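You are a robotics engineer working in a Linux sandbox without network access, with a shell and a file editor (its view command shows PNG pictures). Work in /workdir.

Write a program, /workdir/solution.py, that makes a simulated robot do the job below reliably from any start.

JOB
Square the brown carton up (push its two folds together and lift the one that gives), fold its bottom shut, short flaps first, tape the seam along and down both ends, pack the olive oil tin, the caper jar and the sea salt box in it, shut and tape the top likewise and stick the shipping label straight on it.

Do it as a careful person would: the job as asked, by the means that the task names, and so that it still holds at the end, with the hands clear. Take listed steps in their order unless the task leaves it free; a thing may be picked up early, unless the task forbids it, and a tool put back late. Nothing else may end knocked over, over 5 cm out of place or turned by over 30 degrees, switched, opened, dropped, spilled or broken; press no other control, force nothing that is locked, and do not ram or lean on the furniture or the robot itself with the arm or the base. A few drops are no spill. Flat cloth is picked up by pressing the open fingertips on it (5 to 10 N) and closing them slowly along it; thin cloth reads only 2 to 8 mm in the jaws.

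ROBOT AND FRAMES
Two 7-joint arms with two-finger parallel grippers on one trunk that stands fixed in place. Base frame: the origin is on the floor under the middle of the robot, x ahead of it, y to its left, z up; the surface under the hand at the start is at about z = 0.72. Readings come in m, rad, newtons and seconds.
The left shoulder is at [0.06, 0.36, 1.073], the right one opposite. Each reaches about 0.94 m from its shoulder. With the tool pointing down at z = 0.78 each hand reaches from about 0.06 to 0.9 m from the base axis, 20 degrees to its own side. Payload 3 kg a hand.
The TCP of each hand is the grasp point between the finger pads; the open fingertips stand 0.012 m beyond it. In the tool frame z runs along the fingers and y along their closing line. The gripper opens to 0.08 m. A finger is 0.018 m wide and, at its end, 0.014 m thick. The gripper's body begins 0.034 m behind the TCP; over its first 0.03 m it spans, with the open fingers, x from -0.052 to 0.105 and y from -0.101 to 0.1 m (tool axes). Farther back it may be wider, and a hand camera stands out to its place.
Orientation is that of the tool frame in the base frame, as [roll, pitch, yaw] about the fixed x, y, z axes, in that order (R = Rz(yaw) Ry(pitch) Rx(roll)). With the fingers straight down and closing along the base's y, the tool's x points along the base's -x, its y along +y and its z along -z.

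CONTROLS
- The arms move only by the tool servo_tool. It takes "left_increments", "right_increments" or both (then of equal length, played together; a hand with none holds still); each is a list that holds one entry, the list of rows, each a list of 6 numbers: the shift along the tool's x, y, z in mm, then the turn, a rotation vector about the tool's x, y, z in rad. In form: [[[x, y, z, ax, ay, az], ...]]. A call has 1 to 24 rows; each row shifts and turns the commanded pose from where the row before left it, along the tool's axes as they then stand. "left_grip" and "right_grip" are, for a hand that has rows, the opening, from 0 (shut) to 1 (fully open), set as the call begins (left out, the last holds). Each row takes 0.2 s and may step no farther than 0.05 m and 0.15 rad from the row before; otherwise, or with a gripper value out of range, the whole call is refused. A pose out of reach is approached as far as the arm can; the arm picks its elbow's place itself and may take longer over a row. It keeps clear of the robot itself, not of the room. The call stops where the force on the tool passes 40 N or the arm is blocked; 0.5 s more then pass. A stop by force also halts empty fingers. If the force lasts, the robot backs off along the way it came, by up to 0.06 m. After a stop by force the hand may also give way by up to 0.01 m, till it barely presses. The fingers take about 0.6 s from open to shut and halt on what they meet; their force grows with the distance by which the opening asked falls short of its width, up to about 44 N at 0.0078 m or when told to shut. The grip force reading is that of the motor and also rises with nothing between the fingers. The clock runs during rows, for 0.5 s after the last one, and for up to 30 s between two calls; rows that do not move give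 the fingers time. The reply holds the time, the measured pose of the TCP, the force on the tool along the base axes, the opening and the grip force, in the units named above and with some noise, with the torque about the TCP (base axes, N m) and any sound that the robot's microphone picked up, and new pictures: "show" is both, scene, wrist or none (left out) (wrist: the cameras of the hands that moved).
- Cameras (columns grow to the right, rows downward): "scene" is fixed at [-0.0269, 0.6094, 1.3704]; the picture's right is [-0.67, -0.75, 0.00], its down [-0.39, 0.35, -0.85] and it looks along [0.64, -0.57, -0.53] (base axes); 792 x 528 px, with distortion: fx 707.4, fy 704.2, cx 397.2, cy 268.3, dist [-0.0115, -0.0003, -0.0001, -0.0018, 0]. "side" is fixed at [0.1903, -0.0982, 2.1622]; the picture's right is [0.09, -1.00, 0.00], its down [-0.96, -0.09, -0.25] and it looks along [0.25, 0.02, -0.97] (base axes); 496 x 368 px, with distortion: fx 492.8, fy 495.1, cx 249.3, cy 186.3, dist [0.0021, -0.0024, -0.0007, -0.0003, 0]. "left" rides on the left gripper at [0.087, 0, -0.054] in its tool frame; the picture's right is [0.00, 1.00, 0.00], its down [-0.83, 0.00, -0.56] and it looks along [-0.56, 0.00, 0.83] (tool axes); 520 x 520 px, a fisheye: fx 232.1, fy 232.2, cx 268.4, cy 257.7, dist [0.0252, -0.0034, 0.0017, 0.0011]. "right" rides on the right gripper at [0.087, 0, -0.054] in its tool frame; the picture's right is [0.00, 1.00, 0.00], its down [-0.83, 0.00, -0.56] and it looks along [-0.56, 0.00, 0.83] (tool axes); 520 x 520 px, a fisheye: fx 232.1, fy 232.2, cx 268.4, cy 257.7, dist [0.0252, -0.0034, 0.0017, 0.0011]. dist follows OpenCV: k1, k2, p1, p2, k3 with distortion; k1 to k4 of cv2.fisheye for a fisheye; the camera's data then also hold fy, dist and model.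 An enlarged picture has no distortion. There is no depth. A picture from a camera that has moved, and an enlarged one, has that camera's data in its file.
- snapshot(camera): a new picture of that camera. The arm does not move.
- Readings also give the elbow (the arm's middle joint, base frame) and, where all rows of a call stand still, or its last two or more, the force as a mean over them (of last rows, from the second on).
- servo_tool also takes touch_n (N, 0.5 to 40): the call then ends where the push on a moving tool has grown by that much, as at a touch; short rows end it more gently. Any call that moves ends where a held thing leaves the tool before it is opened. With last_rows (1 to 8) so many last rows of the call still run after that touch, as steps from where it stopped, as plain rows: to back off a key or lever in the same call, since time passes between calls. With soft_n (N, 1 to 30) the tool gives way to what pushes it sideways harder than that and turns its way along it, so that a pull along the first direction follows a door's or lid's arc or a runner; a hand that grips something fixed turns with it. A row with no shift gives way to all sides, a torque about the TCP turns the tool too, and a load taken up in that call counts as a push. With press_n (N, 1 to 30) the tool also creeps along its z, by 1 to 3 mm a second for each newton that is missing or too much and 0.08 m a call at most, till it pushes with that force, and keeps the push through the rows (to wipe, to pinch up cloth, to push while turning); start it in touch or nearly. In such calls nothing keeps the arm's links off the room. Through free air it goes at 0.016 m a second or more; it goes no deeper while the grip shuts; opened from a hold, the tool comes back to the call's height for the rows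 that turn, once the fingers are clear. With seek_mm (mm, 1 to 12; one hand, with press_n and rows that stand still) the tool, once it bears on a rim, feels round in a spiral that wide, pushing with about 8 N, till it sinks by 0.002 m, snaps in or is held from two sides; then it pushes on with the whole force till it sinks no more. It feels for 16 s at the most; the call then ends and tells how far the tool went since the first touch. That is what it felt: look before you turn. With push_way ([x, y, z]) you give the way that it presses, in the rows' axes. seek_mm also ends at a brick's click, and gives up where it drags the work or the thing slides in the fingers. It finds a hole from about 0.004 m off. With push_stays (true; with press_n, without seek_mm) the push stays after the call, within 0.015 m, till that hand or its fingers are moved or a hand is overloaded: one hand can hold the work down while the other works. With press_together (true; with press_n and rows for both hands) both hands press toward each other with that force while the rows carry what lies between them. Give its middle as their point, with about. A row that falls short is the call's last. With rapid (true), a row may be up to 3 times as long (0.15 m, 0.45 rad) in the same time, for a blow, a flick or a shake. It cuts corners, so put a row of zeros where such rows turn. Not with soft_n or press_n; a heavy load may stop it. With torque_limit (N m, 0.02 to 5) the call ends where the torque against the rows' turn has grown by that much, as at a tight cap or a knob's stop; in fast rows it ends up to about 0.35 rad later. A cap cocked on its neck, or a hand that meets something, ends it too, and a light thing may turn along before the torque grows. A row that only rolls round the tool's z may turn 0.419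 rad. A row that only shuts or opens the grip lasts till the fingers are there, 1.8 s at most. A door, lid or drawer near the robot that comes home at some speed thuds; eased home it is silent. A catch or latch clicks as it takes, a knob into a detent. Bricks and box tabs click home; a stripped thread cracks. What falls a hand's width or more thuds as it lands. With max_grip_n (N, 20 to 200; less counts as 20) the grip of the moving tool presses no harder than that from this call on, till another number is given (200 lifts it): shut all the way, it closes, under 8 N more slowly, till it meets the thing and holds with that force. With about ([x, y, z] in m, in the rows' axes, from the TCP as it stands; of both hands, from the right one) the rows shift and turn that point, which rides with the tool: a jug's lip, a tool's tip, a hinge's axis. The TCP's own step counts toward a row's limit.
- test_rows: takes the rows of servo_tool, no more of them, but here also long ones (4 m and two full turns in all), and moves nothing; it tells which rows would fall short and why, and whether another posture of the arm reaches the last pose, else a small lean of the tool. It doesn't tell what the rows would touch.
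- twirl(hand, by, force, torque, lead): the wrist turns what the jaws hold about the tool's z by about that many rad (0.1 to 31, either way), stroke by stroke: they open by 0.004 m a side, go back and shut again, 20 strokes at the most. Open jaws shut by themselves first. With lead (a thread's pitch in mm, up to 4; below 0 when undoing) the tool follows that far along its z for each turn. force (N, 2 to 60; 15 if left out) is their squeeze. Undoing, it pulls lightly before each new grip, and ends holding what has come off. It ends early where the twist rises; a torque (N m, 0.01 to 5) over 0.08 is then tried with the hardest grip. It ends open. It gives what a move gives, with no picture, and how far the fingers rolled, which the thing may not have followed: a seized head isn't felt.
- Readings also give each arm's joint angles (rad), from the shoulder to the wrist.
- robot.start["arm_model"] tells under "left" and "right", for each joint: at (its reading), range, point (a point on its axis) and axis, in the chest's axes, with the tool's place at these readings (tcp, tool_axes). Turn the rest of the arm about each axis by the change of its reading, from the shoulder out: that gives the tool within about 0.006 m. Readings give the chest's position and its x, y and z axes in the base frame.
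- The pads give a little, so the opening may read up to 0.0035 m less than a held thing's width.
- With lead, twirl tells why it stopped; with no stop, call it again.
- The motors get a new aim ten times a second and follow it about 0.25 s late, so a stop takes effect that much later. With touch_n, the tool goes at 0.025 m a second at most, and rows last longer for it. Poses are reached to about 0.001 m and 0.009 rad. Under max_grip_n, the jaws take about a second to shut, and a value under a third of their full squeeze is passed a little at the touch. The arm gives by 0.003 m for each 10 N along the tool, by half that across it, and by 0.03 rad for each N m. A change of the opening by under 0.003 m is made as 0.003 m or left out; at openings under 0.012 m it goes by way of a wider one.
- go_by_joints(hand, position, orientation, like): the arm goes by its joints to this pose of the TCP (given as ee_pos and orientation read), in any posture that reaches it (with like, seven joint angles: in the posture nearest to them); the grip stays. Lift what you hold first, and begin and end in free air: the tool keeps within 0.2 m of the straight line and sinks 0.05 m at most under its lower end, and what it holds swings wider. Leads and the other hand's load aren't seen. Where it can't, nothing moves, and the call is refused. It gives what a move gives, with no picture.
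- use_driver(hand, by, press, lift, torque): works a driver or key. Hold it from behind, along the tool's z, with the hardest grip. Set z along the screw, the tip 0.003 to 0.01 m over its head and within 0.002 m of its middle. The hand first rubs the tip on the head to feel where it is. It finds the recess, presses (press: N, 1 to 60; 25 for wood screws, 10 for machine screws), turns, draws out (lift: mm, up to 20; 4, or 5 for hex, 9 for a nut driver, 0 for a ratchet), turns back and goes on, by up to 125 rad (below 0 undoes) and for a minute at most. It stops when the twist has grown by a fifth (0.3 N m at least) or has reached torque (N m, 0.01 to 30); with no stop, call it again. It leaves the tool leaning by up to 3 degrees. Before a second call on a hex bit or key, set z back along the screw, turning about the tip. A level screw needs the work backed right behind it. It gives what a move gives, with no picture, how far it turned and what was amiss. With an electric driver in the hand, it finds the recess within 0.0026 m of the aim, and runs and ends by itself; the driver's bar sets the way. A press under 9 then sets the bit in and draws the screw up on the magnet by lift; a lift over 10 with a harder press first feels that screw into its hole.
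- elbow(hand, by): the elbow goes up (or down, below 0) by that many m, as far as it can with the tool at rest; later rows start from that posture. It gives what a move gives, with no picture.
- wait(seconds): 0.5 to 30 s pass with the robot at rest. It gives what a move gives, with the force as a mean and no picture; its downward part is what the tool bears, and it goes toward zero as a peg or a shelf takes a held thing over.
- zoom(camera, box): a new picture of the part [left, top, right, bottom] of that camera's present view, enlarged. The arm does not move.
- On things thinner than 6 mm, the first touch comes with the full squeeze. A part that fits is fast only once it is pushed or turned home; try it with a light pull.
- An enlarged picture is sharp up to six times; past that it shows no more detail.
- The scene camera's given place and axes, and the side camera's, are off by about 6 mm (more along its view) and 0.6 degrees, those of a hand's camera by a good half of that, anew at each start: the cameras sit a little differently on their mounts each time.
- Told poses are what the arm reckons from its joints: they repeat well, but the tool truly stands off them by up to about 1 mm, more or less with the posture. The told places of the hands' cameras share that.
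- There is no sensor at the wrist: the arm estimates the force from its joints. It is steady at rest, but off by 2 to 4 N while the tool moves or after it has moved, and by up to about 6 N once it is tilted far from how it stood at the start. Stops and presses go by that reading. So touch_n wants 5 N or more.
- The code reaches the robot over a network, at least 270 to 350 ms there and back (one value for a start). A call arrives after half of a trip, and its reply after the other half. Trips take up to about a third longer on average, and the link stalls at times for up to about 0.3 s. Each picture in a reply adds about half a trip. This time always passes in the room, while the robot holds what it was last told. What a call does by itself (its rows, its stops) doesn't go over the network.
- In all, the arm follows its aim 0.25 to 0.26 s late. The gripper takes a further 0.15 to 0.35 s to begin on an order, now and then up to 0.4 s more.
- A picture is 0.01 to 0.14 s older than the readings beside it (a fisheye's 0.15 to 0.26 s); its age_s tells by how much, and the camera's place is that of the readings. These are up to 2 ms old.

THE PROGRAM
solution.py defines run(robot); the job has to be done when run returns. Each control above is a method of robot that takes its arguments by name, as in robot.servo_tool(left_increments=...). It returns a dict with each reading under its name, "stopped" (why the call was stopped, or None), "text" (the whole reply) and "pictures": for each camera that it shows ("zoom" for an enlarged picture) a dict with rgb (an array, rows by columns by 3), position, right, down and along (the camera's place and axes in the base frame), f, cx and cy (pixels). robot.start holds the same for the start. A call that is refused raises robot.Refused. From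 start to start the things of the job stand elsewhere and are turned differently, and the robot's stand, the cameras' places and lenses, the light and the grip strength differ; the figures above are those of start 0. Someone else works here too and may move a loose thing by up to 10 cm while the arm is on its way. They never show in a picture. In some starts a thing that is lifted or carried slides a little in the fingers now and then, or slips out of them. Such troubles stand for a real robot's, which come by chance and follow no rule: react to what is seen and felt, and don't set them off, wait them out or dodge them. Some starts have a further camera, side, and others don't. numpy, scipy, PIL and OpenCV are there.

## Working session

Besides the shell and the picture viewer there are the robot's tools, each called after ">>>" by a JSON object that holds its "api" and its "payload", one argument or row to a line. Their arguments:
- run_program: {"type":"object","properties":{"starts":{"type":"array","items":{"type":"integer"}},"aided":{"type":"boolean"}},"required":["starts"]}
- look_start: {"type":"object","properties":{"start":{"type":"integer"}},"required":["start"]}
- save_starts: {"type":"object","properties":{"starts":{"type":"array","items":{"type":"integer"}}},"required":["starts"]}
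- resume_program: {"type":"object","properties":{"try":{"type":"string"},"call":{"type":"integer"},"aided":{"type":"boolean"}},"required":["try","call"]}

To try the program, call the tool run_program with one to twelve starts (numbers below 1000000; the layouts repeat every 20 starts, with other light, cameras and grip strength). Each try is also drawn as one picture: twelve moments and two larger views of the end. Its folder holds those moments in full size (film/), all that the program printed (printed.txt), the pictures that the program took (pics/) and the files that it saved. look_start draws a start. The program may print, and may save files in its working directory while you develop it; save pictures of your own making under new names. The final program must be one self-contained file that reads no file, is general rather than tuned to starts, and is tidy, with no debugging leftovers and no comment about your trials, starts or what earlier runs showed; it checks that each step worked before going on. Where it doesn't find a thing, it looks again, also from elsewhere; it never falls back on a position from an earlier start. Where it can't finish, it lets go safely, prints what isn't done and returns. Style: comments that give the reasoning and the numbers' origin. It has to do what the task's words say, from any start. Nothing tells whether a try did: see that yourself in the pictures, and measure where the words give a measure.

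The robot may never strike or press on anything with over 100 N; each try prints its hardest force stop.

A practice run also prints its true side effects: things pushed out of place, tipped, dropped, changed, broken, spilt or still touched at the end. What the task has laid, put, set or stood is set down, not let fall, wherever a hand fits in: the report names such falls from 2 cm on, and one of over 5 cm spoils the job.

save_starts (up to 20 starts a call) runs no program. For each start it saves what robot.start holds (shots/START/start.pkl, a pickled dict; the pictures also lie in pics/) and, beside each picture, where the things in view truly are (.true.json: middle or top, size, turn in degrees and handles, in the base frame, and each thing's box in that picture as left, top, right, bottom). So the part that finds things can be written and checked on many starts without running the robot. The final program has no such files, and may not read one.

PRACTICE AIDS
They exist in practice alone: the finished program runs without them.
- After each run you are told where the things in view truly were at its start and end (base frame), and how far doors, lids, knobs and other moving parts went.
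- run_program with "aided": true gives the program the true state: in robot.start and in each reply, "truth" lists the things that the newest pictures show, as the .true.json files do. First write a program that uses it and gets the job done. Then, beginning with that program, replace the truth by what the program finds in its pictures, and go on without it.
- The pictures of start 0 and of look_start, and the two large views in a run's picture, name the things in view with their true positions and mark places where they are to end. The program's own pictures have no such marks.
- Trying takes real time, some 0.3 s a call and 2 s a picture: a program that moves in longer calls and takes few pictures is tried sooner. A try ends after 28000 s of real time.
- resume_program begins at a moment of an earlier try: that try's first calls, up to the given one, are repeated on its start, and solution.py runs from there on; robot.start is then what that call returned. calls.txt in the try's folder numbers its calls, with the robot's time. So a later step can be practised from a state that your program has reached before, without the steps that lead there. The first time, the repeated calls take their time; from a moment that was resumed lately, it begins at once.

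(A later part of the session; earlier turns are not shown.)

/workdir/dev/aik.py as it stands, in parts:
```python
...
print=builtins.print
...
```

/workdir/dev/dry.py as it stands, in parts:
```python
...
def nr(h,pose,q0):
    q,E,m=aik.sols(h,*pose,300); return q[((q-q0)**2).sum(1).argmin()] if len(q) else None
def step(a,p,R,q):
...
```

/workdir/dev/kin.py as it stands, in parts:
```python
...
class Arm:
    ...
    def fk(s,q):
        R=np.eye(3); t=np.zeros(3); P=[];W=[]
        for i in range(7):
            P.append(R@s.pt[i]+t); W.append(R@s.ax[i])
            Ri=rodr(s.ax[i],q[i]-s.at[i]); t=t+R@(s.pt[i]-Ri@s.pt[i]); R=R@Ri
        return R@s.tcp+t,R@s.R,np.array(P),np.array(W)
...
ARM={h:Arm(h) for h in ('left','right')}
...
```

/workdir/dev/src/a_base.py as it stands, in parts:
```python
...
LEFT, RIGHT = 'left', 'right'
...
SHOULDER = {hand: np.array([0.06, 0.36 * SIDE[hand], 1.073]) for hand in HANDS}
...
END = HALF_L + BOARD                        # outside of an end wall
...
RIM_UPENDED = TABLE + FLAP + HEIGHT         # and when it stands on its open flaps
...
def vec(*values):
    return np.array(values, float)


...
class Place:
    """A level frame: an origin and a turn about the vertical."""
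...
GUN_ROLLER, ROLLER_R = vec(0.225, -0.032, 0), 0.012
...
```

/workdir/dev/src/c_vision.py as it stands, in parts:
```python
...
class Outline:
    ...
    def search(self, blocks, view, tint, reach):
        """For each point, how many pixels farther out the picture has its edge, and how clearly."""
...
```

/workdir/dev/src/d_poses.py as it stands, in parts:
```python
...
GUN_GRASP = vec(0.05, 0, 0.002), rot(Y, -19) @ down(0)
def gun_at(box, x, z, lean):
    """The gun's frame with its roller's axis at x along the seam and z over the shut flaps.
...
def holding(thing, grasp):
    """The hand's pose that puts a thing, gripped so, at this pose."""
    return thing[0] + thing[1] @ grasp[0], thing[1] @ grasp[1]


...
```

View /tmp/a.jpg

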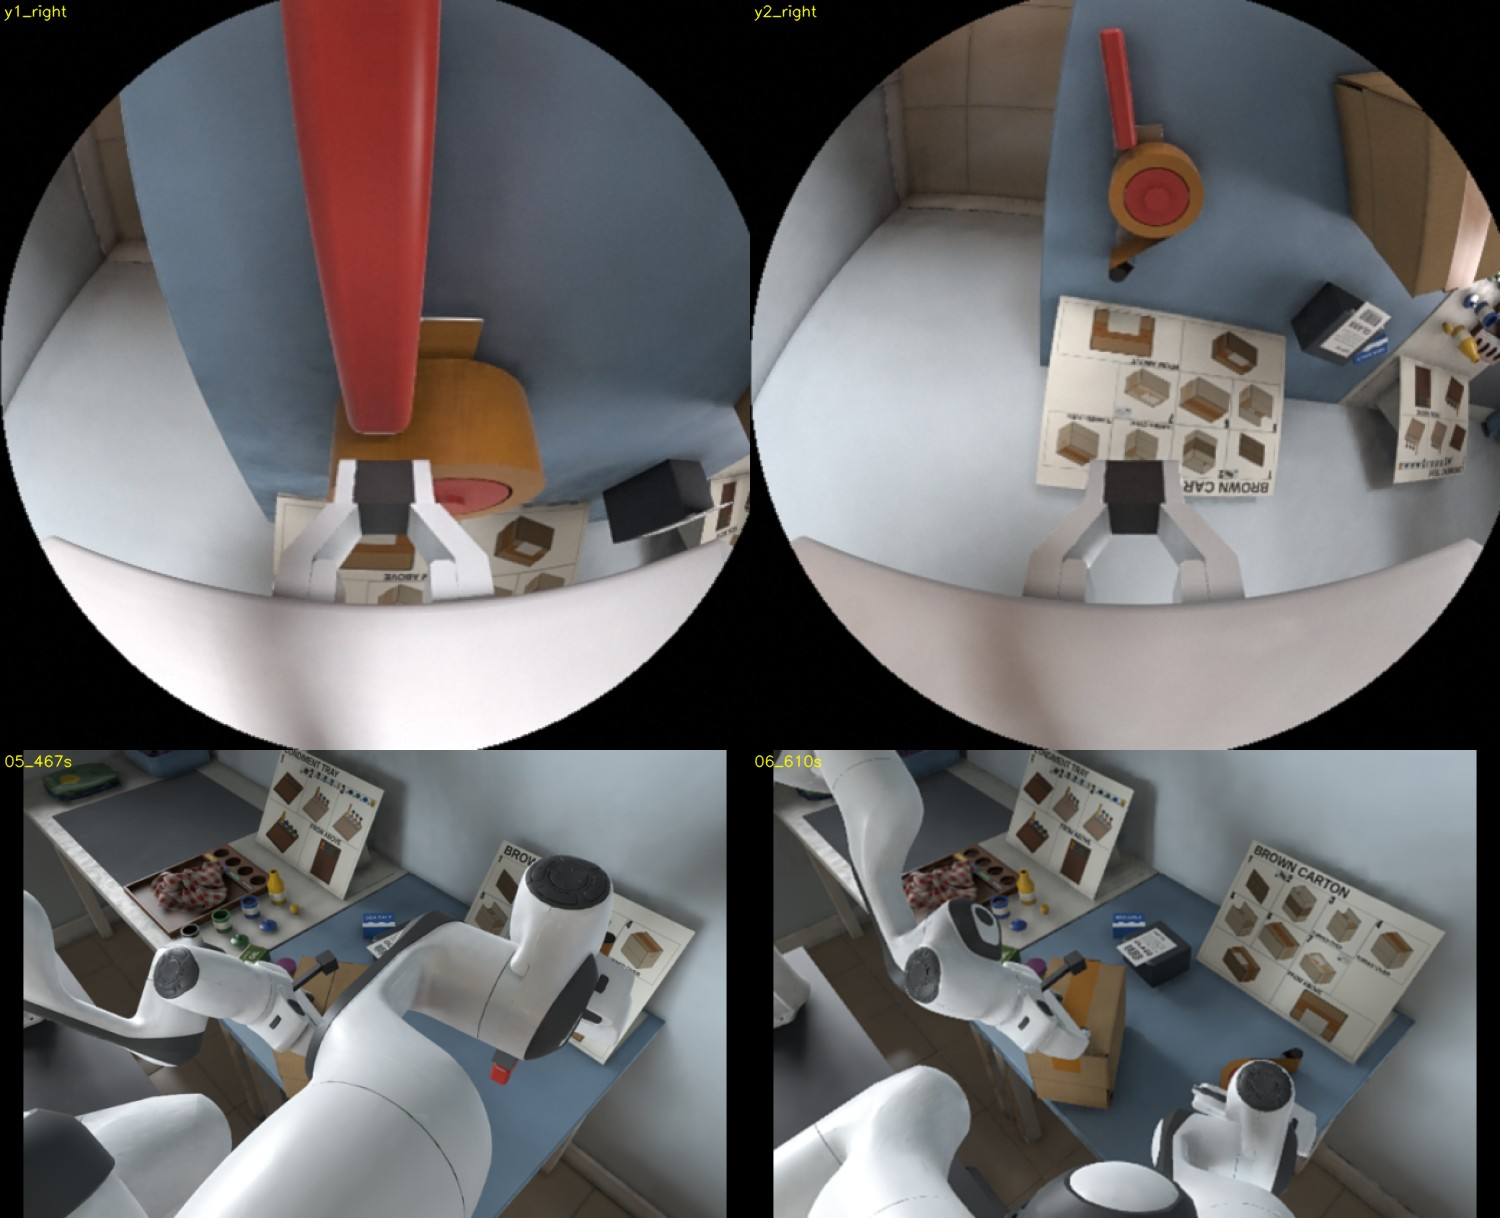

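```bash
cd /workdir/dev; sed -n 1,40p aik.py | cut -c1-240; cat > d5.py <<'EOF'
from dry import *
import re
np.set_printoptions(precision=3,suppress=True,linewidth=200)
r=ROLLER_R; wall=-END-r
spots=[(0.01-END,r-.004,30),(wall+r/2,r-.005,40),(wall-.004,.002,54),(wall-.005,-.006,72),(wall+.004,-.008,72),(wall+.004,-.05,72),(wall+.005,-.05,36)]
def path(box):
    S=np.array(spots); return [holding(gun_at(box,*(a+(b-a)*k)),GUN_GRASP) for a,b in zip(S,S[1:]) for k in np.linspace(0,1,5)]
def clear(box,q0):
    q=nr(RIGHT,path(box)[0],q0); out=[]
    for p in path(box):
        for _ in range(4): q,e=step(ARM[RIGHT],*p,q)
        A=p[1]@GUN_GRASP[1].T; o=p[0]-A@GUN_GRASP[0]; end=o+A@vec(-.065,0,0)
        _,_,P,W=ARM[RIGHT].fk(q); b=SHOULDER[RIGHT]+W[1]*0.07*np.sign(W[1][0])
        out.append((math.dist(end,b),math.dist(end[:2],SHOULDER[RIGHT][:2]),math.dist(end,SHOULDER[RIGHT])))
    return np.min(out,0)
if __name__=='__main__':
  rows=[]
  for d in sorted(glob.glob('/workdir/runs/07[79]*')):
    box=None; L=open(d+'/log.txt').read().split('\n')
    for k,l in enumerate(L):
        m=re.search(r'see \((\d+),(-?\d+),([-\d.]+)\)',l)
        if m: box=[float(x) for x in m.groups()]
        if l.startswith('['): st=int(l[1:].split(']')[0])
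        if 'gun lifted' in l and st==5:
            b=Place(box[0]/1000,box[1]/1000,box[2],RIM_UPENDED); ev=any('upper arm' in x for x in L[k:k+3])
            v=b.origin-SHOULDER[RIGHT]
            rows.append((clear(b,vec(-2.14,1.03,1.83,2.63,.21,1.5,.66)),d[14:],box,'dist %.3f bear %.1f'%(np.hypot(*v[:2]),math.degrees(math.atan2(v[1],v[0]))),ev))
  for x in sorted(rows,key=lambda x:x[0][0]): print(*x)
EOF
python d5.py
```

```text
"""analytic IK (all postures) + capsule model, physical Franka conventions inside; q in reading conventions outside"""
from kin import *
print=builtins.print
SH={'right':A(0.06,-0.36,1.073),'left':A(0.06,0.36,1.073)}
def nrm(v): return v/np.linalg.norm(v,axis=-1,keepdims=True)
def dot(a,b): return (a*b).sum(-1)
def ang(a,b,ax): return np.arctan2(dot(np.cross(a,b),ax),dot(a,b))
LIM=ARM['right'].lim
L1=np.hypot(.316,.0825); L2=np.hypot(.384,.0825); B1=np.arctan2(.0825,.316); B2=np.arctan2(.0825,.384)
def sols(h,p,R,n=90):
    sg=1 if h=='right' else -1; lim=ARM[h].lim
    q7=np.linspace(lim[6,0],lim[6,1],n); z=R[:,2]; S=SH[h]
    th=-sg*q7
    x6=(-R[:,0])*np.cos(th)[:,None]+np.cross(z,-R[:,0])*np.sin(th)[:,None]   # from wrist point to flange axis
    Pw=p-0.207*z-0.088*x6; a6=np.cross(x6,z)
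    d=np.linalg.norm(Pw-S,axis=1); u=(Pw-S)/d[:,None]
    with np.errstate(invalid='ignore'):
        gw=np.arccos((d*d+L2*L2-L1*L1)/(2*d*L2)); gs=np.arccos((d*d+L1*L1-L2*L2)/(2*d*L1))
        g=gw+B2; up_=u-a6*dot(u,a6)[:,None]; m=np.linalg.norm(up_,axis=1); up_/=m[:,None]; e=np.arccos(np.cos(g)/m)
    out=[]
    for s in (1,-1):
        a5=up_*np.cos(e)[:,None]+s*np.cross(a6,up_)*np.sin(e)[:,None]
        v=-nrm(a5-u*dot(a5,u)[:,None]); a4=np.cross(v,u)
        t=gs+B1; a3=u*np.cos(t)[:,None]+v*np.sin(t)[:,None]; El=S+L1*(u*np.cos(gs)[:,None]+v*np.sin(gs)[:,None])
        q4=t+g; q6=ang(a5,np.broadcast_to(z,a5.shape),a6); q6=(q6+1.8)%(2*np.pi)-1.8; q5=ang(a4,a6,a5)
        for s2 in (1,-1):
            q2=s2*np.arccos(a3[:,2]); q1=np.arctan2(s2*a3[:,1],s2*a3[:,0]); a2=np.c_[-np.sin(q1),np.cos(q1),0*q1]; q3=ang(a2,a4,a3)
            q=np.c_[sg*q1,q2,sg*q3,q4,sg*q5,q6,q7]; out.append(np.c_[q,El])
    o=np.vstack(out); o=o[~np.isnan(o).any(1)]
    mg=np.minimum(o[:,:7]-lim[:,0],lim[:,1]-o[:,:7]).min(1)
    return o[mg>0,:7],o[mg>0,7:],mg[mg>0]
def caps(h,q):
    p,R,P,W=ARM[h].fk(q); sg=1 if h=='right' else -1; S=SH[h]; a3=sg*W[2]; a4=W[3]; a5=sg*W[4]; a6=W[5]*sg; z=R[:,2]; w=P[4]; E=P[3]; x,y=R[:,0],R[:,1]
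    f=p-0.207*z; bl=unit(-x+y) 
    return dict(base=(S-Z*0.3,S-Z*0.1,.075),sh=(S-W[1]*.06,S+W[1]*.06,.06),upper=(S+a3*.1,S+a3*.25,.06),elbow=(E-a4*.06,E+a4*.06,.06),fore=(w-a5*.33,w-a5*.22,.06),
      strut=(w-a5*.2+a6*.06,w-a5*.03+a6*.09,.038),cheek=(w-a6*.0,w+a6*.08,.055),l6=(f-z*.035,f+z*.09,.048),
      hand=(p-z*.07-y*.075,p-z*.07+y*.075,.035),cam=(p+x*.087-z*.054,p+x*.035-z*.115,.02))
def segd(a,b,c,d):
    t=np.linspace(0,1,12)[:,None]; P=a+(b-a)*t; v=d-c; s=np.clip((P-c)@v/(v@v),0,1)[:,None]; return np.linalg.norm(P-c-s*v,axis=1).min()
def gap(ql,qr):
[0.067 0.119 0.126] 079_start109 [452.0, -197.0, 38.7] dist 0.425 bear 22.6 True
[0.068 0.108 0.119] 079_start110 [420.0, -114.0, 48.1] dist 0.436 bear 34.3 False
[0.071 0.105 0.117] 077_start4 [442.0, -137.0, 42.9] dist 0.442 bear 30.3 False
[0.071 0.126 0.132] 079_start109 [455.0, -198.0, 39.3] dist 0.427 bear 22.3 True
[0.073 0.13  0.136] 079_start103 [458.0, -209.0, 38.5] dist 0.426 bear 20.8 True
[0.075 0.115 0.126] 079_start104 [444.0, -134.0, 44.5] dist 0.446 bear 30.5 False
[0.076 0.129 0.137] 079_start109 [464.0, -202.0, 38.4] dist 0.434 bear 21.4 False
[0.076 0.122 0.132] 077_start8 [464.0, -178.0, 39.5] dist 0.443 bear 24.3 False
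[0.076 0.12  0.131] 079_start112 [466.0, -178.0, 39.0] dist 0.445 bear 24.1 False
[0.077 0.131 0.138] 079_start107 [464.0, -204.0, 38.5] dist 0.433 bear 21.1 False
[0.077 0.136 0.141] 079_start103 [458.0, -211.0, 39.1] dist 0.425 bear 20.5 True
[0.078 0.133 0.14 ] 079_start114 [464.0, -202.0, 38.9] dist 0.434 bear 21.4 False
[0.078 0.113 0.125] 079_start100 [457.0, -141.0, 41.8] dist 0.453 bear 28.9 False
[0.08  0.137 0.144] 079_start116 [471.0, -224.0, 36.6] dist 0.433 bear 18.3 False
[0.085 0.133 0.143] 079_start108 [472.0, -174.0, 40.5] dist 0.452 bear 24.3 False
[0.087 0.131 0.142] 077_start19 [503.0, -233.0, 31.0] dist 0.461 bear 16.0 False
[0.089 0.137 0.147] 077_start2 [478.0, -175.0, 40.2] dist 0.457 bear 23.9 False
[0.094 0.146 0.156] 077_start15 [496.0, -217.0, 35.8] dist 0.459 bear 18.2 False
[0.098 0.148 0.158] 079_start115 [502.0, -210.0, 35.9] dist 0.467 bear 18.7 False
[0.101 0.164 0.169] 079_start111 [473.0, -215.0, 41.3] dist 0.438 bear 19.3 False
```

```bash
cd /workdir/dev; wc -l src/*; cat src/e_room.py
```

```text
   214 src/a_base.py
   261 src/b_arms.py
   377 src/c_vision.py
   262 src/d_poses.py
   392 src/e_room.py
   791 src/f_job.py
   141 src/z_debug.py
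  2438 total

# ---------------------------------------------------------------- room to work

def dots(blocks, spacing=0.015):
    """Points all over the surfaces of these blocks."""
    points = []
    for corner, *edges in blocks:
        ticks = [np.linspace(0, 1, int(np.linalg.norm(edge) / spacing) + 2) for edge in edges]
        grid = np.stack(np.meshgrid(*ticks), -1).reshape(-1, 3)
        points.append(corner + grid[(grid % 1 == 0).any(1)] @ edges)
    return np.vstack(points)


# In tool axes, from the robot's description and its pictures: the body, the
# plug opposite the camera, the camera, and the wrist behind them.
HAND = dots(np.vstack([cuboid((0, 0, -0.044), (0.05, 0.202, 0.02)), cuboid((0, 0, -0.08), (0.064, 0.202, 0.045)),
                       cuboid((-0.04, 0, -0.075), (0.024, 0.04, 0.05)), cuboid((0.0875, 0, -0.054), (0.035, 0.036, 0.036))]))
WRIST = dots(cuboid((0, 0, -0.19), (0.1, 0.1, 0.17)), 0.03)
FINGER = dots(np.vstack([cuboid((0, 0.007, 0), (0.018, 0.014, 0.024)), cuboid((0, 0.013, -0.025), (0.021, 0.026, 0.018))]))
GUN_BODY = np.vstack([cuboid((0, 0, 0), (0.13, 0.022, 0.032)), disc(GUN_ROLL, 0.055, 0.058),
                      cuboid((0.2, -0.015, 0), (0.09, 0.04, 0.058), rot(Z, -30))])


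def hand_dots(poses, opening=OPEN):
    finger = FINGER + Y * opening / 2
    local = np.vstack([HAND, WRIST, finger, finger * (1, -1, 1)])
    return np.vstack([position + local @ turn.T for position, turn in poses])


def thinned(*clouds):
    """One point for each cube of 8 mm, and only those lower than the leaflet's top, the highest thing there."""
    points = np.vstack(clouds)
    points = points[points[:, 2] < TABLE + 0.28]
    return points[np.unique(np.round(points / 0.008), axis=0, return_index=True)[1]]


def prism(place, x, y, top, corners=4):
    """An upright solid as the rows (normal, offset) of its faces; x and y are half its sides."""
    faces = [(*Z, top)]
    for k in range(corners):
        normal = rot(Z, place.yaw + 360 * k / corners) @ X
        faces.append((*normal, normal @ place.origin + (y if k % 2 else x)))
    return np.array(faces)


def good_solid(name, place):
    length, width, height = GOODS[name]
    if name == TIN:                             # its spout stands out by 12 mm at +x
        return prism(place.shifted(0.006, 0), length / 2 + 0.006, width / 2, TABLE + height)
    return prism(place, length / 2, width / 2, TABLE + height, 8 if name == JAR else 4)


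def gap(points, solid):
    return float((points @ solid[:, :3].T - solid[:, 3]).max(1).min()) if len(points) else 1.0


def nearness(room):
    """Coming within 20 mm of a thing costs more the nearer it is, and 4 mm is too near."""
    return (max(0.02 - room, 0) / 0.008) ** 2 + 100 * (room < 0.004)


CARRY = TABLE + 0.26                        # the TCP's height when it carries a good over the upright flaps

# What it costs to set a good aside: the larger, the harder it is to find room for it.
PRICES = {JAR: 3, SALT: 5, TIN: 7}

# What to do, the goods that are in its way, the points that it passes through, and its cost.
Plan = collections.namedtuple('Plan', 'choice blocking points cost')


class Room:
    """Where the things on the table stand, and how near a set of points comes to them."""

    def __init__(self, front, left, right):
        self.front, self.left, self.right = front, left, right
        self.goods, self.gun, self.label, self.leaflet = {}, None, None, None
        self.stuck = set()                      # goods for which there is no other place

    def on_table(self, x, y, margin=0.0):
        return self.front + margin < x < self.front + 0.7 - margin and self.right + margin < y < self.left - margin

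    def solids(self):
        slope = vec(-0.8, 0, 0.6)               # the leaflet leans back by 37 degrees
        foot, left, right = self.leaflet or (self.front + 0.4, self.left - 0.25, self.right)
        return {
            'leaflet': np.array([(*slope, slope @ vec(foot, 0, TABLE)), (*Y, left), (*-Y, -right), (*Z, TABLE + 0.265)]),
            # The feeder, with the label that juts out of it.
            'feeder': prism(self.label.shifted(0.0275, 0), 0.0595, 0.06, LABEL_Z),
            'label': np.vstack([prism(self.label, LABEL_L / 2, LABEL_W / 2, LABEL_Z), (*-Z, 0.003 - LABEL_Z)]),
            'roll': prism(self.gun.shifted(*GUN_ROLL[:2]), 0.055, 0.055, TABLE + 0.058, 8),
            'handle': prism(self.gun, 0.065, 0.012, TABLE + 0.046),
            'nose': prism(self.gun.shifted(0.2, -0.015, -30), 0.045, 0.02, TABLE + 0.058),
            # On the next table low lids lie from 0.055 m beyond the edge on, and tall pots from 0.125 m.
            'lids': np.array([(*-Y, -self.left - 0.055), (*Z, TABLE + 0.026)]),
            'pots': np.array([(*-Y, -self.left - 0.125), (*Z, TABLE + 0.1)]),
            **{name: good_solid(name, place) for name, place in self.goods.items()}}

    @staticmethod
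    def gaps(points, solids):
        low = points[points[:, 2] < TABLE + 0.13]
        return {name: gap(points if name == 'leaflet' else low, solid) for name, solid in solids.items()}

    def choose(self, options, skip=(), extra=None, dearer=1.0, later=None):
        """The best of (cost, choice, points) options, where points is a function; returns a Plan.

        Goods may be in the way at a price, since they can be set aside. later
        tells what a choice will cost in later steps.
        """
        solids = {name: solid for name, solid in {**self.solids(), **(extra or {})}.items() if name not in skip}
        prices = {name: price * dearer for name, price in PRICES.items() if name not in self.stuck}
        best = Plan(None, [], None, 50.0)
        for cost, choice, points in sorted(options, key=lambda option: option[0]):
            if cost >= best.cost:
                break
            points, blocking = points(), []
            for name, room in self.gaps(points, solids).items():
                price = prices.get(name, math.inf) + max(0.004 - room, 0) / 0.01
                if price < nearness(room):
                    blocking.append(name)
                cost += min(price, nearness(room))
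            if cost < best.cost and later:
                cost += later(choice)
            if cost < best.cost:
                best = Plan(choice, blocking, points, cost)
        return best


def around(place, reach, step=0.01):
    ticks = np.arange(-reach, reach + 1e-6, step)
    return [(place.origin[0] + x, place.origin[1] + y) for x in ticks for y in ticks]


def between(a, b, count):
    return [Place(*(a.numbers + (b.numbers - a.numbers) * k), a.origin[2]) for k in np.linspace(0, 1, count)]


def sweep(cloud, *places):
    return lambda: np.vstack([place.level(0).spread(cloud) for place in places])


def carton_dots(rim, lower, skew=0, long=0):
    return dots(standing_carton(rim, lower)(vec(0, 0, 0, skew, 0, long, 0, long)), 0.02)


def taping_way(box):
    """The gun's frames where it reaches farthest out."""
    r = ROLLER_R
    return [gun_at(box, *spot) for spot in ((END + r + 0.012, -0.04, -25), (END + r + 0.012, 0.02, -18), (END, r, -25),
                                            (-END - r, -0.052, 72), (-END - 0.03, -0.052, 40))]


class Clouds:
    """All that the carton, the hands and the gun pass through in each step, about a place at the origin."""

    def __init__(self):
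        here = Place(0, 0, 0)
        upended, upright = here.level(RIM_UPENDED), here.level(RIM_UPRIGHT)
        self.flat = thinned(dots(lying_carton(vec(0, 0, 0, 2)), 0.02))
        self.squaring = thinned(
            self.flat, dots(lying_carton(vec(0, -SQUARE_DRIFT, 0, 60)), 0.02),
            hand_dots([pose for rise, slack in ((2, 0.021), (14, 0), (25, 0), (40, 0), (56, 0), (60, 0.02))
                       for pose in squaring(here, rise, slack)], 0.05),
            hand_dots([level_pinch(here, vec(x, -SQUARE_DRIFT - 0.07, TABLE + 0.125), 0) for x in (-0.1, -0.15)], 0.04))
        self.upended = thinned(carton_dots(RIM_UPENDED, 0))
        self.skewed = thinned(self.upended, carton_dots(RIM_UPENDED, 0, skew=32),
                              hand_dots([short_push(upended, s, bend) for s in (1, -1) for bend in (0, 150)]))
        gun = dots(GUN_BODY, 0.02)
        taping = [np.vstack([origin + gun @ axes.T for origin, axes in taping_way(box)]
                            + [hand_dots([hold_side(box, -0.008), long_press(box, 1, 90), long_press(box, -1, 90)])])
                  for box in (upended, upright)]
        self.bottom = thinned(self.upended, taping[0])
        self.holding = {box.origin[2]: np.vstack([dots(standing_carton(box.origin[2], 90)(vec(0, 0, 0, 0, 90, 90, 90, 90)), 0.02),
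                                                  hand_dots([hold_long(box, 0)])]) for box in (upended, upright)}
        self.top = thinned(taping[1], *(carton_dots(RIM_UPRIGHT, 90, long=bend) for bend in (-90, -115, -140)),
                           hand_dots([splaying(upright, s, -140) for s in (1, -1)], 0.06))
        clamps = [clamping(upended, s, room) for s in (1, -1) for room in (0, 0.03)]
        middle = upended.level(RIM_UPENDED - HEIGHT / 2)
        self.clamping = thinned(self.upended, hand_dots(clamps, 0.05))
        self.on_end = thinned(dots(carton_on_end(np.zeros(7)), 0.02), hand_dots(
            [carried(pose, middle.origin, quarter_turn(middle, here.level(TABLE + END)))[-1] for pose in clamps], 0.05))
        self.nudging = thinned(dots(cuboid((0, 0, TABLE + 0.053), (2 * END, 0.148, 0.106)), 0.02),
                               hand_dots([nudging(upright, s, room) for s in (1, -1) for room in (0, 0.02)]))


def taping_places(room, clouds, rim):
    """(cost, place) where the right arm can roll the gun over the carton and down both ends.

    By the arm's model that takes 0.42 to 0.48 m from its shoulder: nearer, the
    gun's handle meets the arm, farther, the arm is stretched. The seam has to
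    point somewhat left of the line from the shoulder, the more so the nearer.
    The hand that fetches the gun has to get past the carton and the hand that holds it shut.
    """
    fetching = prism(room.gun.shifted(0.005, 0), 0.085, 0.112, CLEAR + 1)
    for distance, bearing in itertools.product(np.arange(0.42, 0.481, 0.01), np.arange(4, 42, 1.5)):
        x, y, _ = SHOULDER[RIGHT] + rot(Z, bearing) @ X * distance
        place = Place(x, y, 24 + 0.7 * bearing - 130 * (distance - 0.44))
        overhang = room.front + 0.1 - x         # the roller presses 0.085 m before the middle
        cost = ((distance - 0.445) / 0.025) ** 2 + ((bearing - 21) / 14) ** 2 + (max(overhang + 0.02, 0) / 0.02) ** 2
        cost += (max(distance - 0.46, 0) / 0.005) ** 2      # folding may push it 0.01 m farther
        if overhang < 0.015:
            yield cost + nearness(gap(sweep(clouds.holding[rim], place)(), fetching)), place


def pinching_room(flat, swing):
    """How far the left arm is from its limits when it comes to pinch the risen carton's flap.

    By test_rows its wrist meets the trunk before x = 0.09 and the right arm's base beyond
    y = -0.21, and flips where the hand points less than 30 degrees off the arm's line.
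    """
    x, y, _ = backed(level_pinch(flat, flat.at(-0.145, -SQUARE_DRIFT - 0.06), swing), 0.207)[0]
    line = math.degrees(math.atan2(y - SHOULDER[LEFT][1], x - SHOULDER[LEFT][0]))
    return min(x - 0.09, y + 0.21, (flat.yaw + swing - line - 30) * 0.004, 0.06 - y)


def plan_squaring(room, clouds, flat):
    """Where to slide the flat carton so that both hands fit at its folds, and the left one can then turn it."""
    def passing(place):
        # At the start it may lie nearer to a thing than is otherwise allowed.
        return np.vstack([sweep(clouds.squaring, place)(), sweep(clouds.flat * (0.97, 0.97, 1), *between(flat, place, 4)[1:])()])

    options, fold = [], -HALF_L - 2 * HALF_W
    for (x, y), turn in itertools.product(around(flat, 0.15, 0.015), (0, -10, 10, -20, 20, -30, 30, -45, 45)):
        place = Place(x, y, flat.yaw + turn)
        if abs(place.yaw) < 36 and all(room.on_table(*place.at(-HEIGHT / 2, side)[:2]) for side in (HALF_L, fold)):
            spare = min(max(pinching_room(place, swing) for swing in SWINGS), elbow_room(RIGHT, place.at(0, fold)))
            way = place.apart(flat) + abs(turn) * 0.004
            cost = (way > 0.001) * 0.6 + way / 0.08 + (max(0.04 - spare, 0) / 0.025) ** 2 + (place.yaw / 30) ** 2
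            if spare > 0.003:
                options.append((cost, place, lambda place=place: passing(place)))
    return room.choose(options)


def plan_sliding(room, flat, goal):
    """Where on the flat carton, and turned how, the two hands clear the things beside it."""
    places, swings = between(flat, goal, 4), (0, 45, -45, 90, -90)
    options = []
    for stance in itertools.product((0, 0.05), (0, 0.025, -0.025), swings, swings):
        spare = min(elbow_room(RIGHT, sliding(place, -1, stance)[0]) for place in places)
        options.append((np.abs(stance) @ (10, 20, 0.005, 0.005) + (max(0.02 - spare, 0) / 0.012) ** 2, stance,
                        lambda stance=stance: hand_dots([sliding(place, s, stance) for place in places for s in (1, -1)])))
    return room.choose(options)


def plan_bottom(room, clouds):
    """Where to tape the bottom; from there the carton is also turned on the spot to yaw 0."""
    def turning(place):
        return np.vstack([sweep(clouds.bottom, place)(),
                          sweep(clouds.upended, *between(place, Place(*place.origin[:2], 0), 4)[1:])()])
    return room.choose([(cost, place, lambda place=place: turning(place))
                        for cost, place in taping_places(room, clouds, RIM_UPENDED)])


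def plan_short_flaps(room, clouds, station):
    """Near the station, with the seam across the robot so that each hand has one end."""
    def shifting(place):
        return np.vstack([sweep(clouds.skewed, place)(), sweep(clouds.upended, *between(place, station, 5)[1:-1])()])
    places = [Place(x, y, yaw) for x, y in around(station, 0.08, 0.02) for yaw in (70, 80, 90) if x > room.front + 0.1]
    return room.choose([((place.apart(station) / 0.06) ** 2 + abs(place.yaw - 80) / 30, place,
                         lambda place=place: shifting(place)) for place in places])


def plan_clamping(room, clouds, station):
    """The smooth fingers can turn the carton and push it across its seam, but not along it."""
    places = [Place(*station.origin[:2], yaw).shifted(0, aside)
              for yaw in (0, -10, 10) for aside in np.arange(-0.1, 0.121, 0.01)]
    return room.choose([(place.apart(station) / 0.08 + abs(place.yaw) / 15, place, sweep(clouds.clamping, place))
                        for place in places])


def plan_on_end(room, clouds, near):
    places = [Place(x, y, yaw) for x, y in around(near, 0.12, 0.015) for yaw in (-10, 0) if x > max(room.front + 0.06, 0.42)]
    return room.choose([((place.apart(near) / 0.1) ** 2 + (max(0.5 - place.origin[0], 0) / 0.08) ** 2 + abs(place.yaw + 10) / 40,
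                         place, sweep(clouds.on_end, place)) for place in places])


def plan_top(room, clouds):
    """Where to pack the carton and tape its top; its splayed flaps should leave room to take the goods."""
    return room.choose([(cost, place, sweep(clouds.top, place)) for cost, place in taping_places(room, clouds, RIM_UPRIGHT)
                        if stretch(LEFT, top_grip(place, CARRY, 0)) < 0.703],
                       later=lambda box: sum(min(PRICES[name], crowding(room, name, place, box))
                                             for name, place in room.goods.items()))


def pushing(clouds, box, place):
    """The points that the carton and the hands pass as it is turned on the spot and pushed to that place."""
    turned = Place(*box.origin[:2], place.yaw)
    return sweep(clouds.nudging, *between(box, turned, 3), *between(turned, place, 6)[1:])


def plan_return(room, clouds, box, goal):
    """The first of two pushes across the seam that bring the carton to goal; for this one it is turned off the goal's yaw."""
    along = goal.local(box.origin)[0]
    places = [Place(*box.origin[:2], goal.yaw - turn).shifted(0, -along / math.sin(math.radians(turn))) for turn in (60, 45, 30, -20)]
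    return room.choose([(place.apart(box) / 0.08, place, pushing(clouds, box, place))
                        for place in places if room.on_table(*place.origin[:2], 0.05)])


def labelling_room(box):
    """How far the left arm is from its full stretch, and its wrist from the right shoulder, while it labels the carton there."""
    poses = [*sum(laying_way(box), []), *(raised(pose, 0.04) for pose in label_presses(box))]
    return min(min(0.71 - stretch(LEFT, pose), math.dist(backed(pose, 0.207)[0][:2], SHOULDER[RIGHT][:2]) - 0.17) for pose in poses)


def plan_labelling(room, clouds, box):
    """Where to push the shut carton so that the left hand gets past it to the label, and reaches its top."""
    fetching = hand_dots(sum(label_way(room.label), []), 0.04)
    options = []
    for yaw, aside in itertools.product(box.yaw + vec(0, -15, 15, -30, -45, -60), np.arange(-0.3, 0.301, 0.01)):
        place = Place(*box.origin[:2], yaw, RIM_UPRIGHT).shifted(0, aside)
        spare = min(gap(fetching, prism(place, END, HALF_W + BOARD, RIM_UPRIGHT + BOARD)), labelling_room(place))
        if spare > 0.012 and room.on_table(*place.origin[:2], 0.06):
            way = abs(aside) + abs(yaw - box.yaw) * 0.003
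            if way < 0.001:
                return Plan(box, [], None, 0)
            overhang = max(room.front + END - place.origin[0], 0)
            options.append((way / 0.08 + max(0.03 - spare, 0) / 0.01 + overhang / 0.03, place, pushing(clouds, box, place)))
    return room.choose(options)


# How each good is taken and laid in. The hand's body is wider than the carton, so the
# fingertips stop 0.06 m over its floor, and the camera keeps them in its near half.
# The tin is held off its middle, no farther than a 21 N grip bears, picked with a
# lean and laid in without, so that its far end touches down first. The jar comes
# down along the near wall, past the tin, with the hand leaning away from the short
# flap. The salt box lies on the tin. way: x, height and lean of the fingertips.
Packing = collections.namedtuple('Packing', 'behind depth lean force way')
PACKING = {TIN: Packing(0.036, 0.015, -15, 36, ((-0.018, 0.12, 0), (-0.018, 0.082, 0), (-0.005, 0.068, 0), (-0.005, 0.062, 0))),
           JAR: Packing(0, 0.015, 16, 25, ((-0.053, 0.16, 26), (-0.069, 0.13, 26), (-0.073, 0.09, 22), (-0.072, 0.069, 16))),
           SALT: Packing(0.012, 0.017, 0, 20, ((-0.005, 0.125, 0), (-0.005, 0.072, 0)))}


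def good_grip(name, place, turn, lean, roll, packing):
    """The hand at a good, its camera turned so far from the good's x; at the middle unless it is for packing.

    A roll lifts one end of the hand's body over a neighbour; the good tips with the jaws as they shut.
    A tin whose spout will point at the jar has to lie 6 mm farther from it.
    """
    behind = PACKING[name].behind + 0.006 * (name == TIN and turn == 180) if packing else 0
    return top_grip(place.shifted(0, 0, turn).shifted(-behind, 0), TABLE + GOODS[name][2] - PACKING[name].depth, lean, roll)


def reaching(pose):
    """The cost and the points of the left hand's coming down to this pose; its elbow folds no more at a stretch of 0.2 m."""
    fold = min(stretch(LEFT, raised(pose, up)) for up in (0, 0.05, 0.1, 0.15, 0.2))
    if fold < 0.205 or not (within_reach(LEFT, pose) and within_reach(LEFT, raised(pose, 0.1))):
        return None
    return (abs(yaw_of(LEFT, pose[1]) + 110) / 150 + max(0.24 - fold, 0) / 0.02,
            lambda: hand_dots([pose, raised(pose, 0.03), raised(pose, 0.06)], 0.074))


def grips(name, place, packing):
    """Options for taking a good; their choice is (turn, lean, roll)."""
    for grip in itertools.product(range(0, 360, 15 if name == JAR else 180),
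                                  [PACKING[name].lean] if packing else (0, 15, -15, 28, -28),
                                  (0, 8, -8, 15, -15) if name == SALT else (0,)):
        way = reaching(good_grip(name, place, *grip, packing))
        if way:
            yield way[0] + abs(grip[1]) / 30 + abs(grip[2]) / 8, grip, way[1]


def plan_pick(room, name, carton, packing):
    """How to take a good; carton is the solid to keep off."""
    return room.choose(grips(name, room.goods[name], packing), skip=(name,), extra={'carton': carton},
                       dearer=2 if packing else math.inf)


def open_carton(box):
    """With its long flaps splayed."""
    return prism(box, END, HALF_W + BOARD + FLAP, RIM_UPRIGHT + 0.025)


def crowding(room, name, place, box):
    """What it costs to pack a good from that place into the carton there, the other goods left out."""
    return room.choose(grips(name, place, True), skip=GOODS, extra={'carton': open_carton(box)}).cost


def plan_parking(room, name, grip, carton, needed, wanted, box):
    """Where to set a good down: off the needed points, if possible off the wanted ones, and handy for packing at box."""
    start = room.goods[name]
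    body = dots(cuboid((0, 0, TABLE + 0.03), (*vec(*GOODS[name][:2]) + 0.02, 0.06)))
    needed, wanted = (points[points[:, 2] < TABLE + 0.09] for points in (needed, wanted))
    options = []
    for x, y, turn in itertools.product(np.arange(room.front + 0.03, 0.8, 0.015), np.arange(room.left - 0.03, -0.2, -0.015),
                                        range(-90, 91, 45 if name == JAR else 22)):
        place = Place(x, y, start.yaw + turn)
        solid, put = good_solid(name, place), reaching(good_grip(name, place, *grip[:2], 0, False))
        cost = put and place.apart(start) / 0.25 + put[0] + nearness(gap(needed, solid) - 0.004)
        if put and cost < 50:
            options.append((cost + min(nearness(gap(wanted, solid)), 3), place,
                            lambda place=place, put=put: np.vstack([put[1](), sweep(body, place)()])))
    return room.choose(options, skip=(name,), extra={'carton': carton}, dearer=math.inf,
                       later=lambda place: crowding(room, name, place, box))
```

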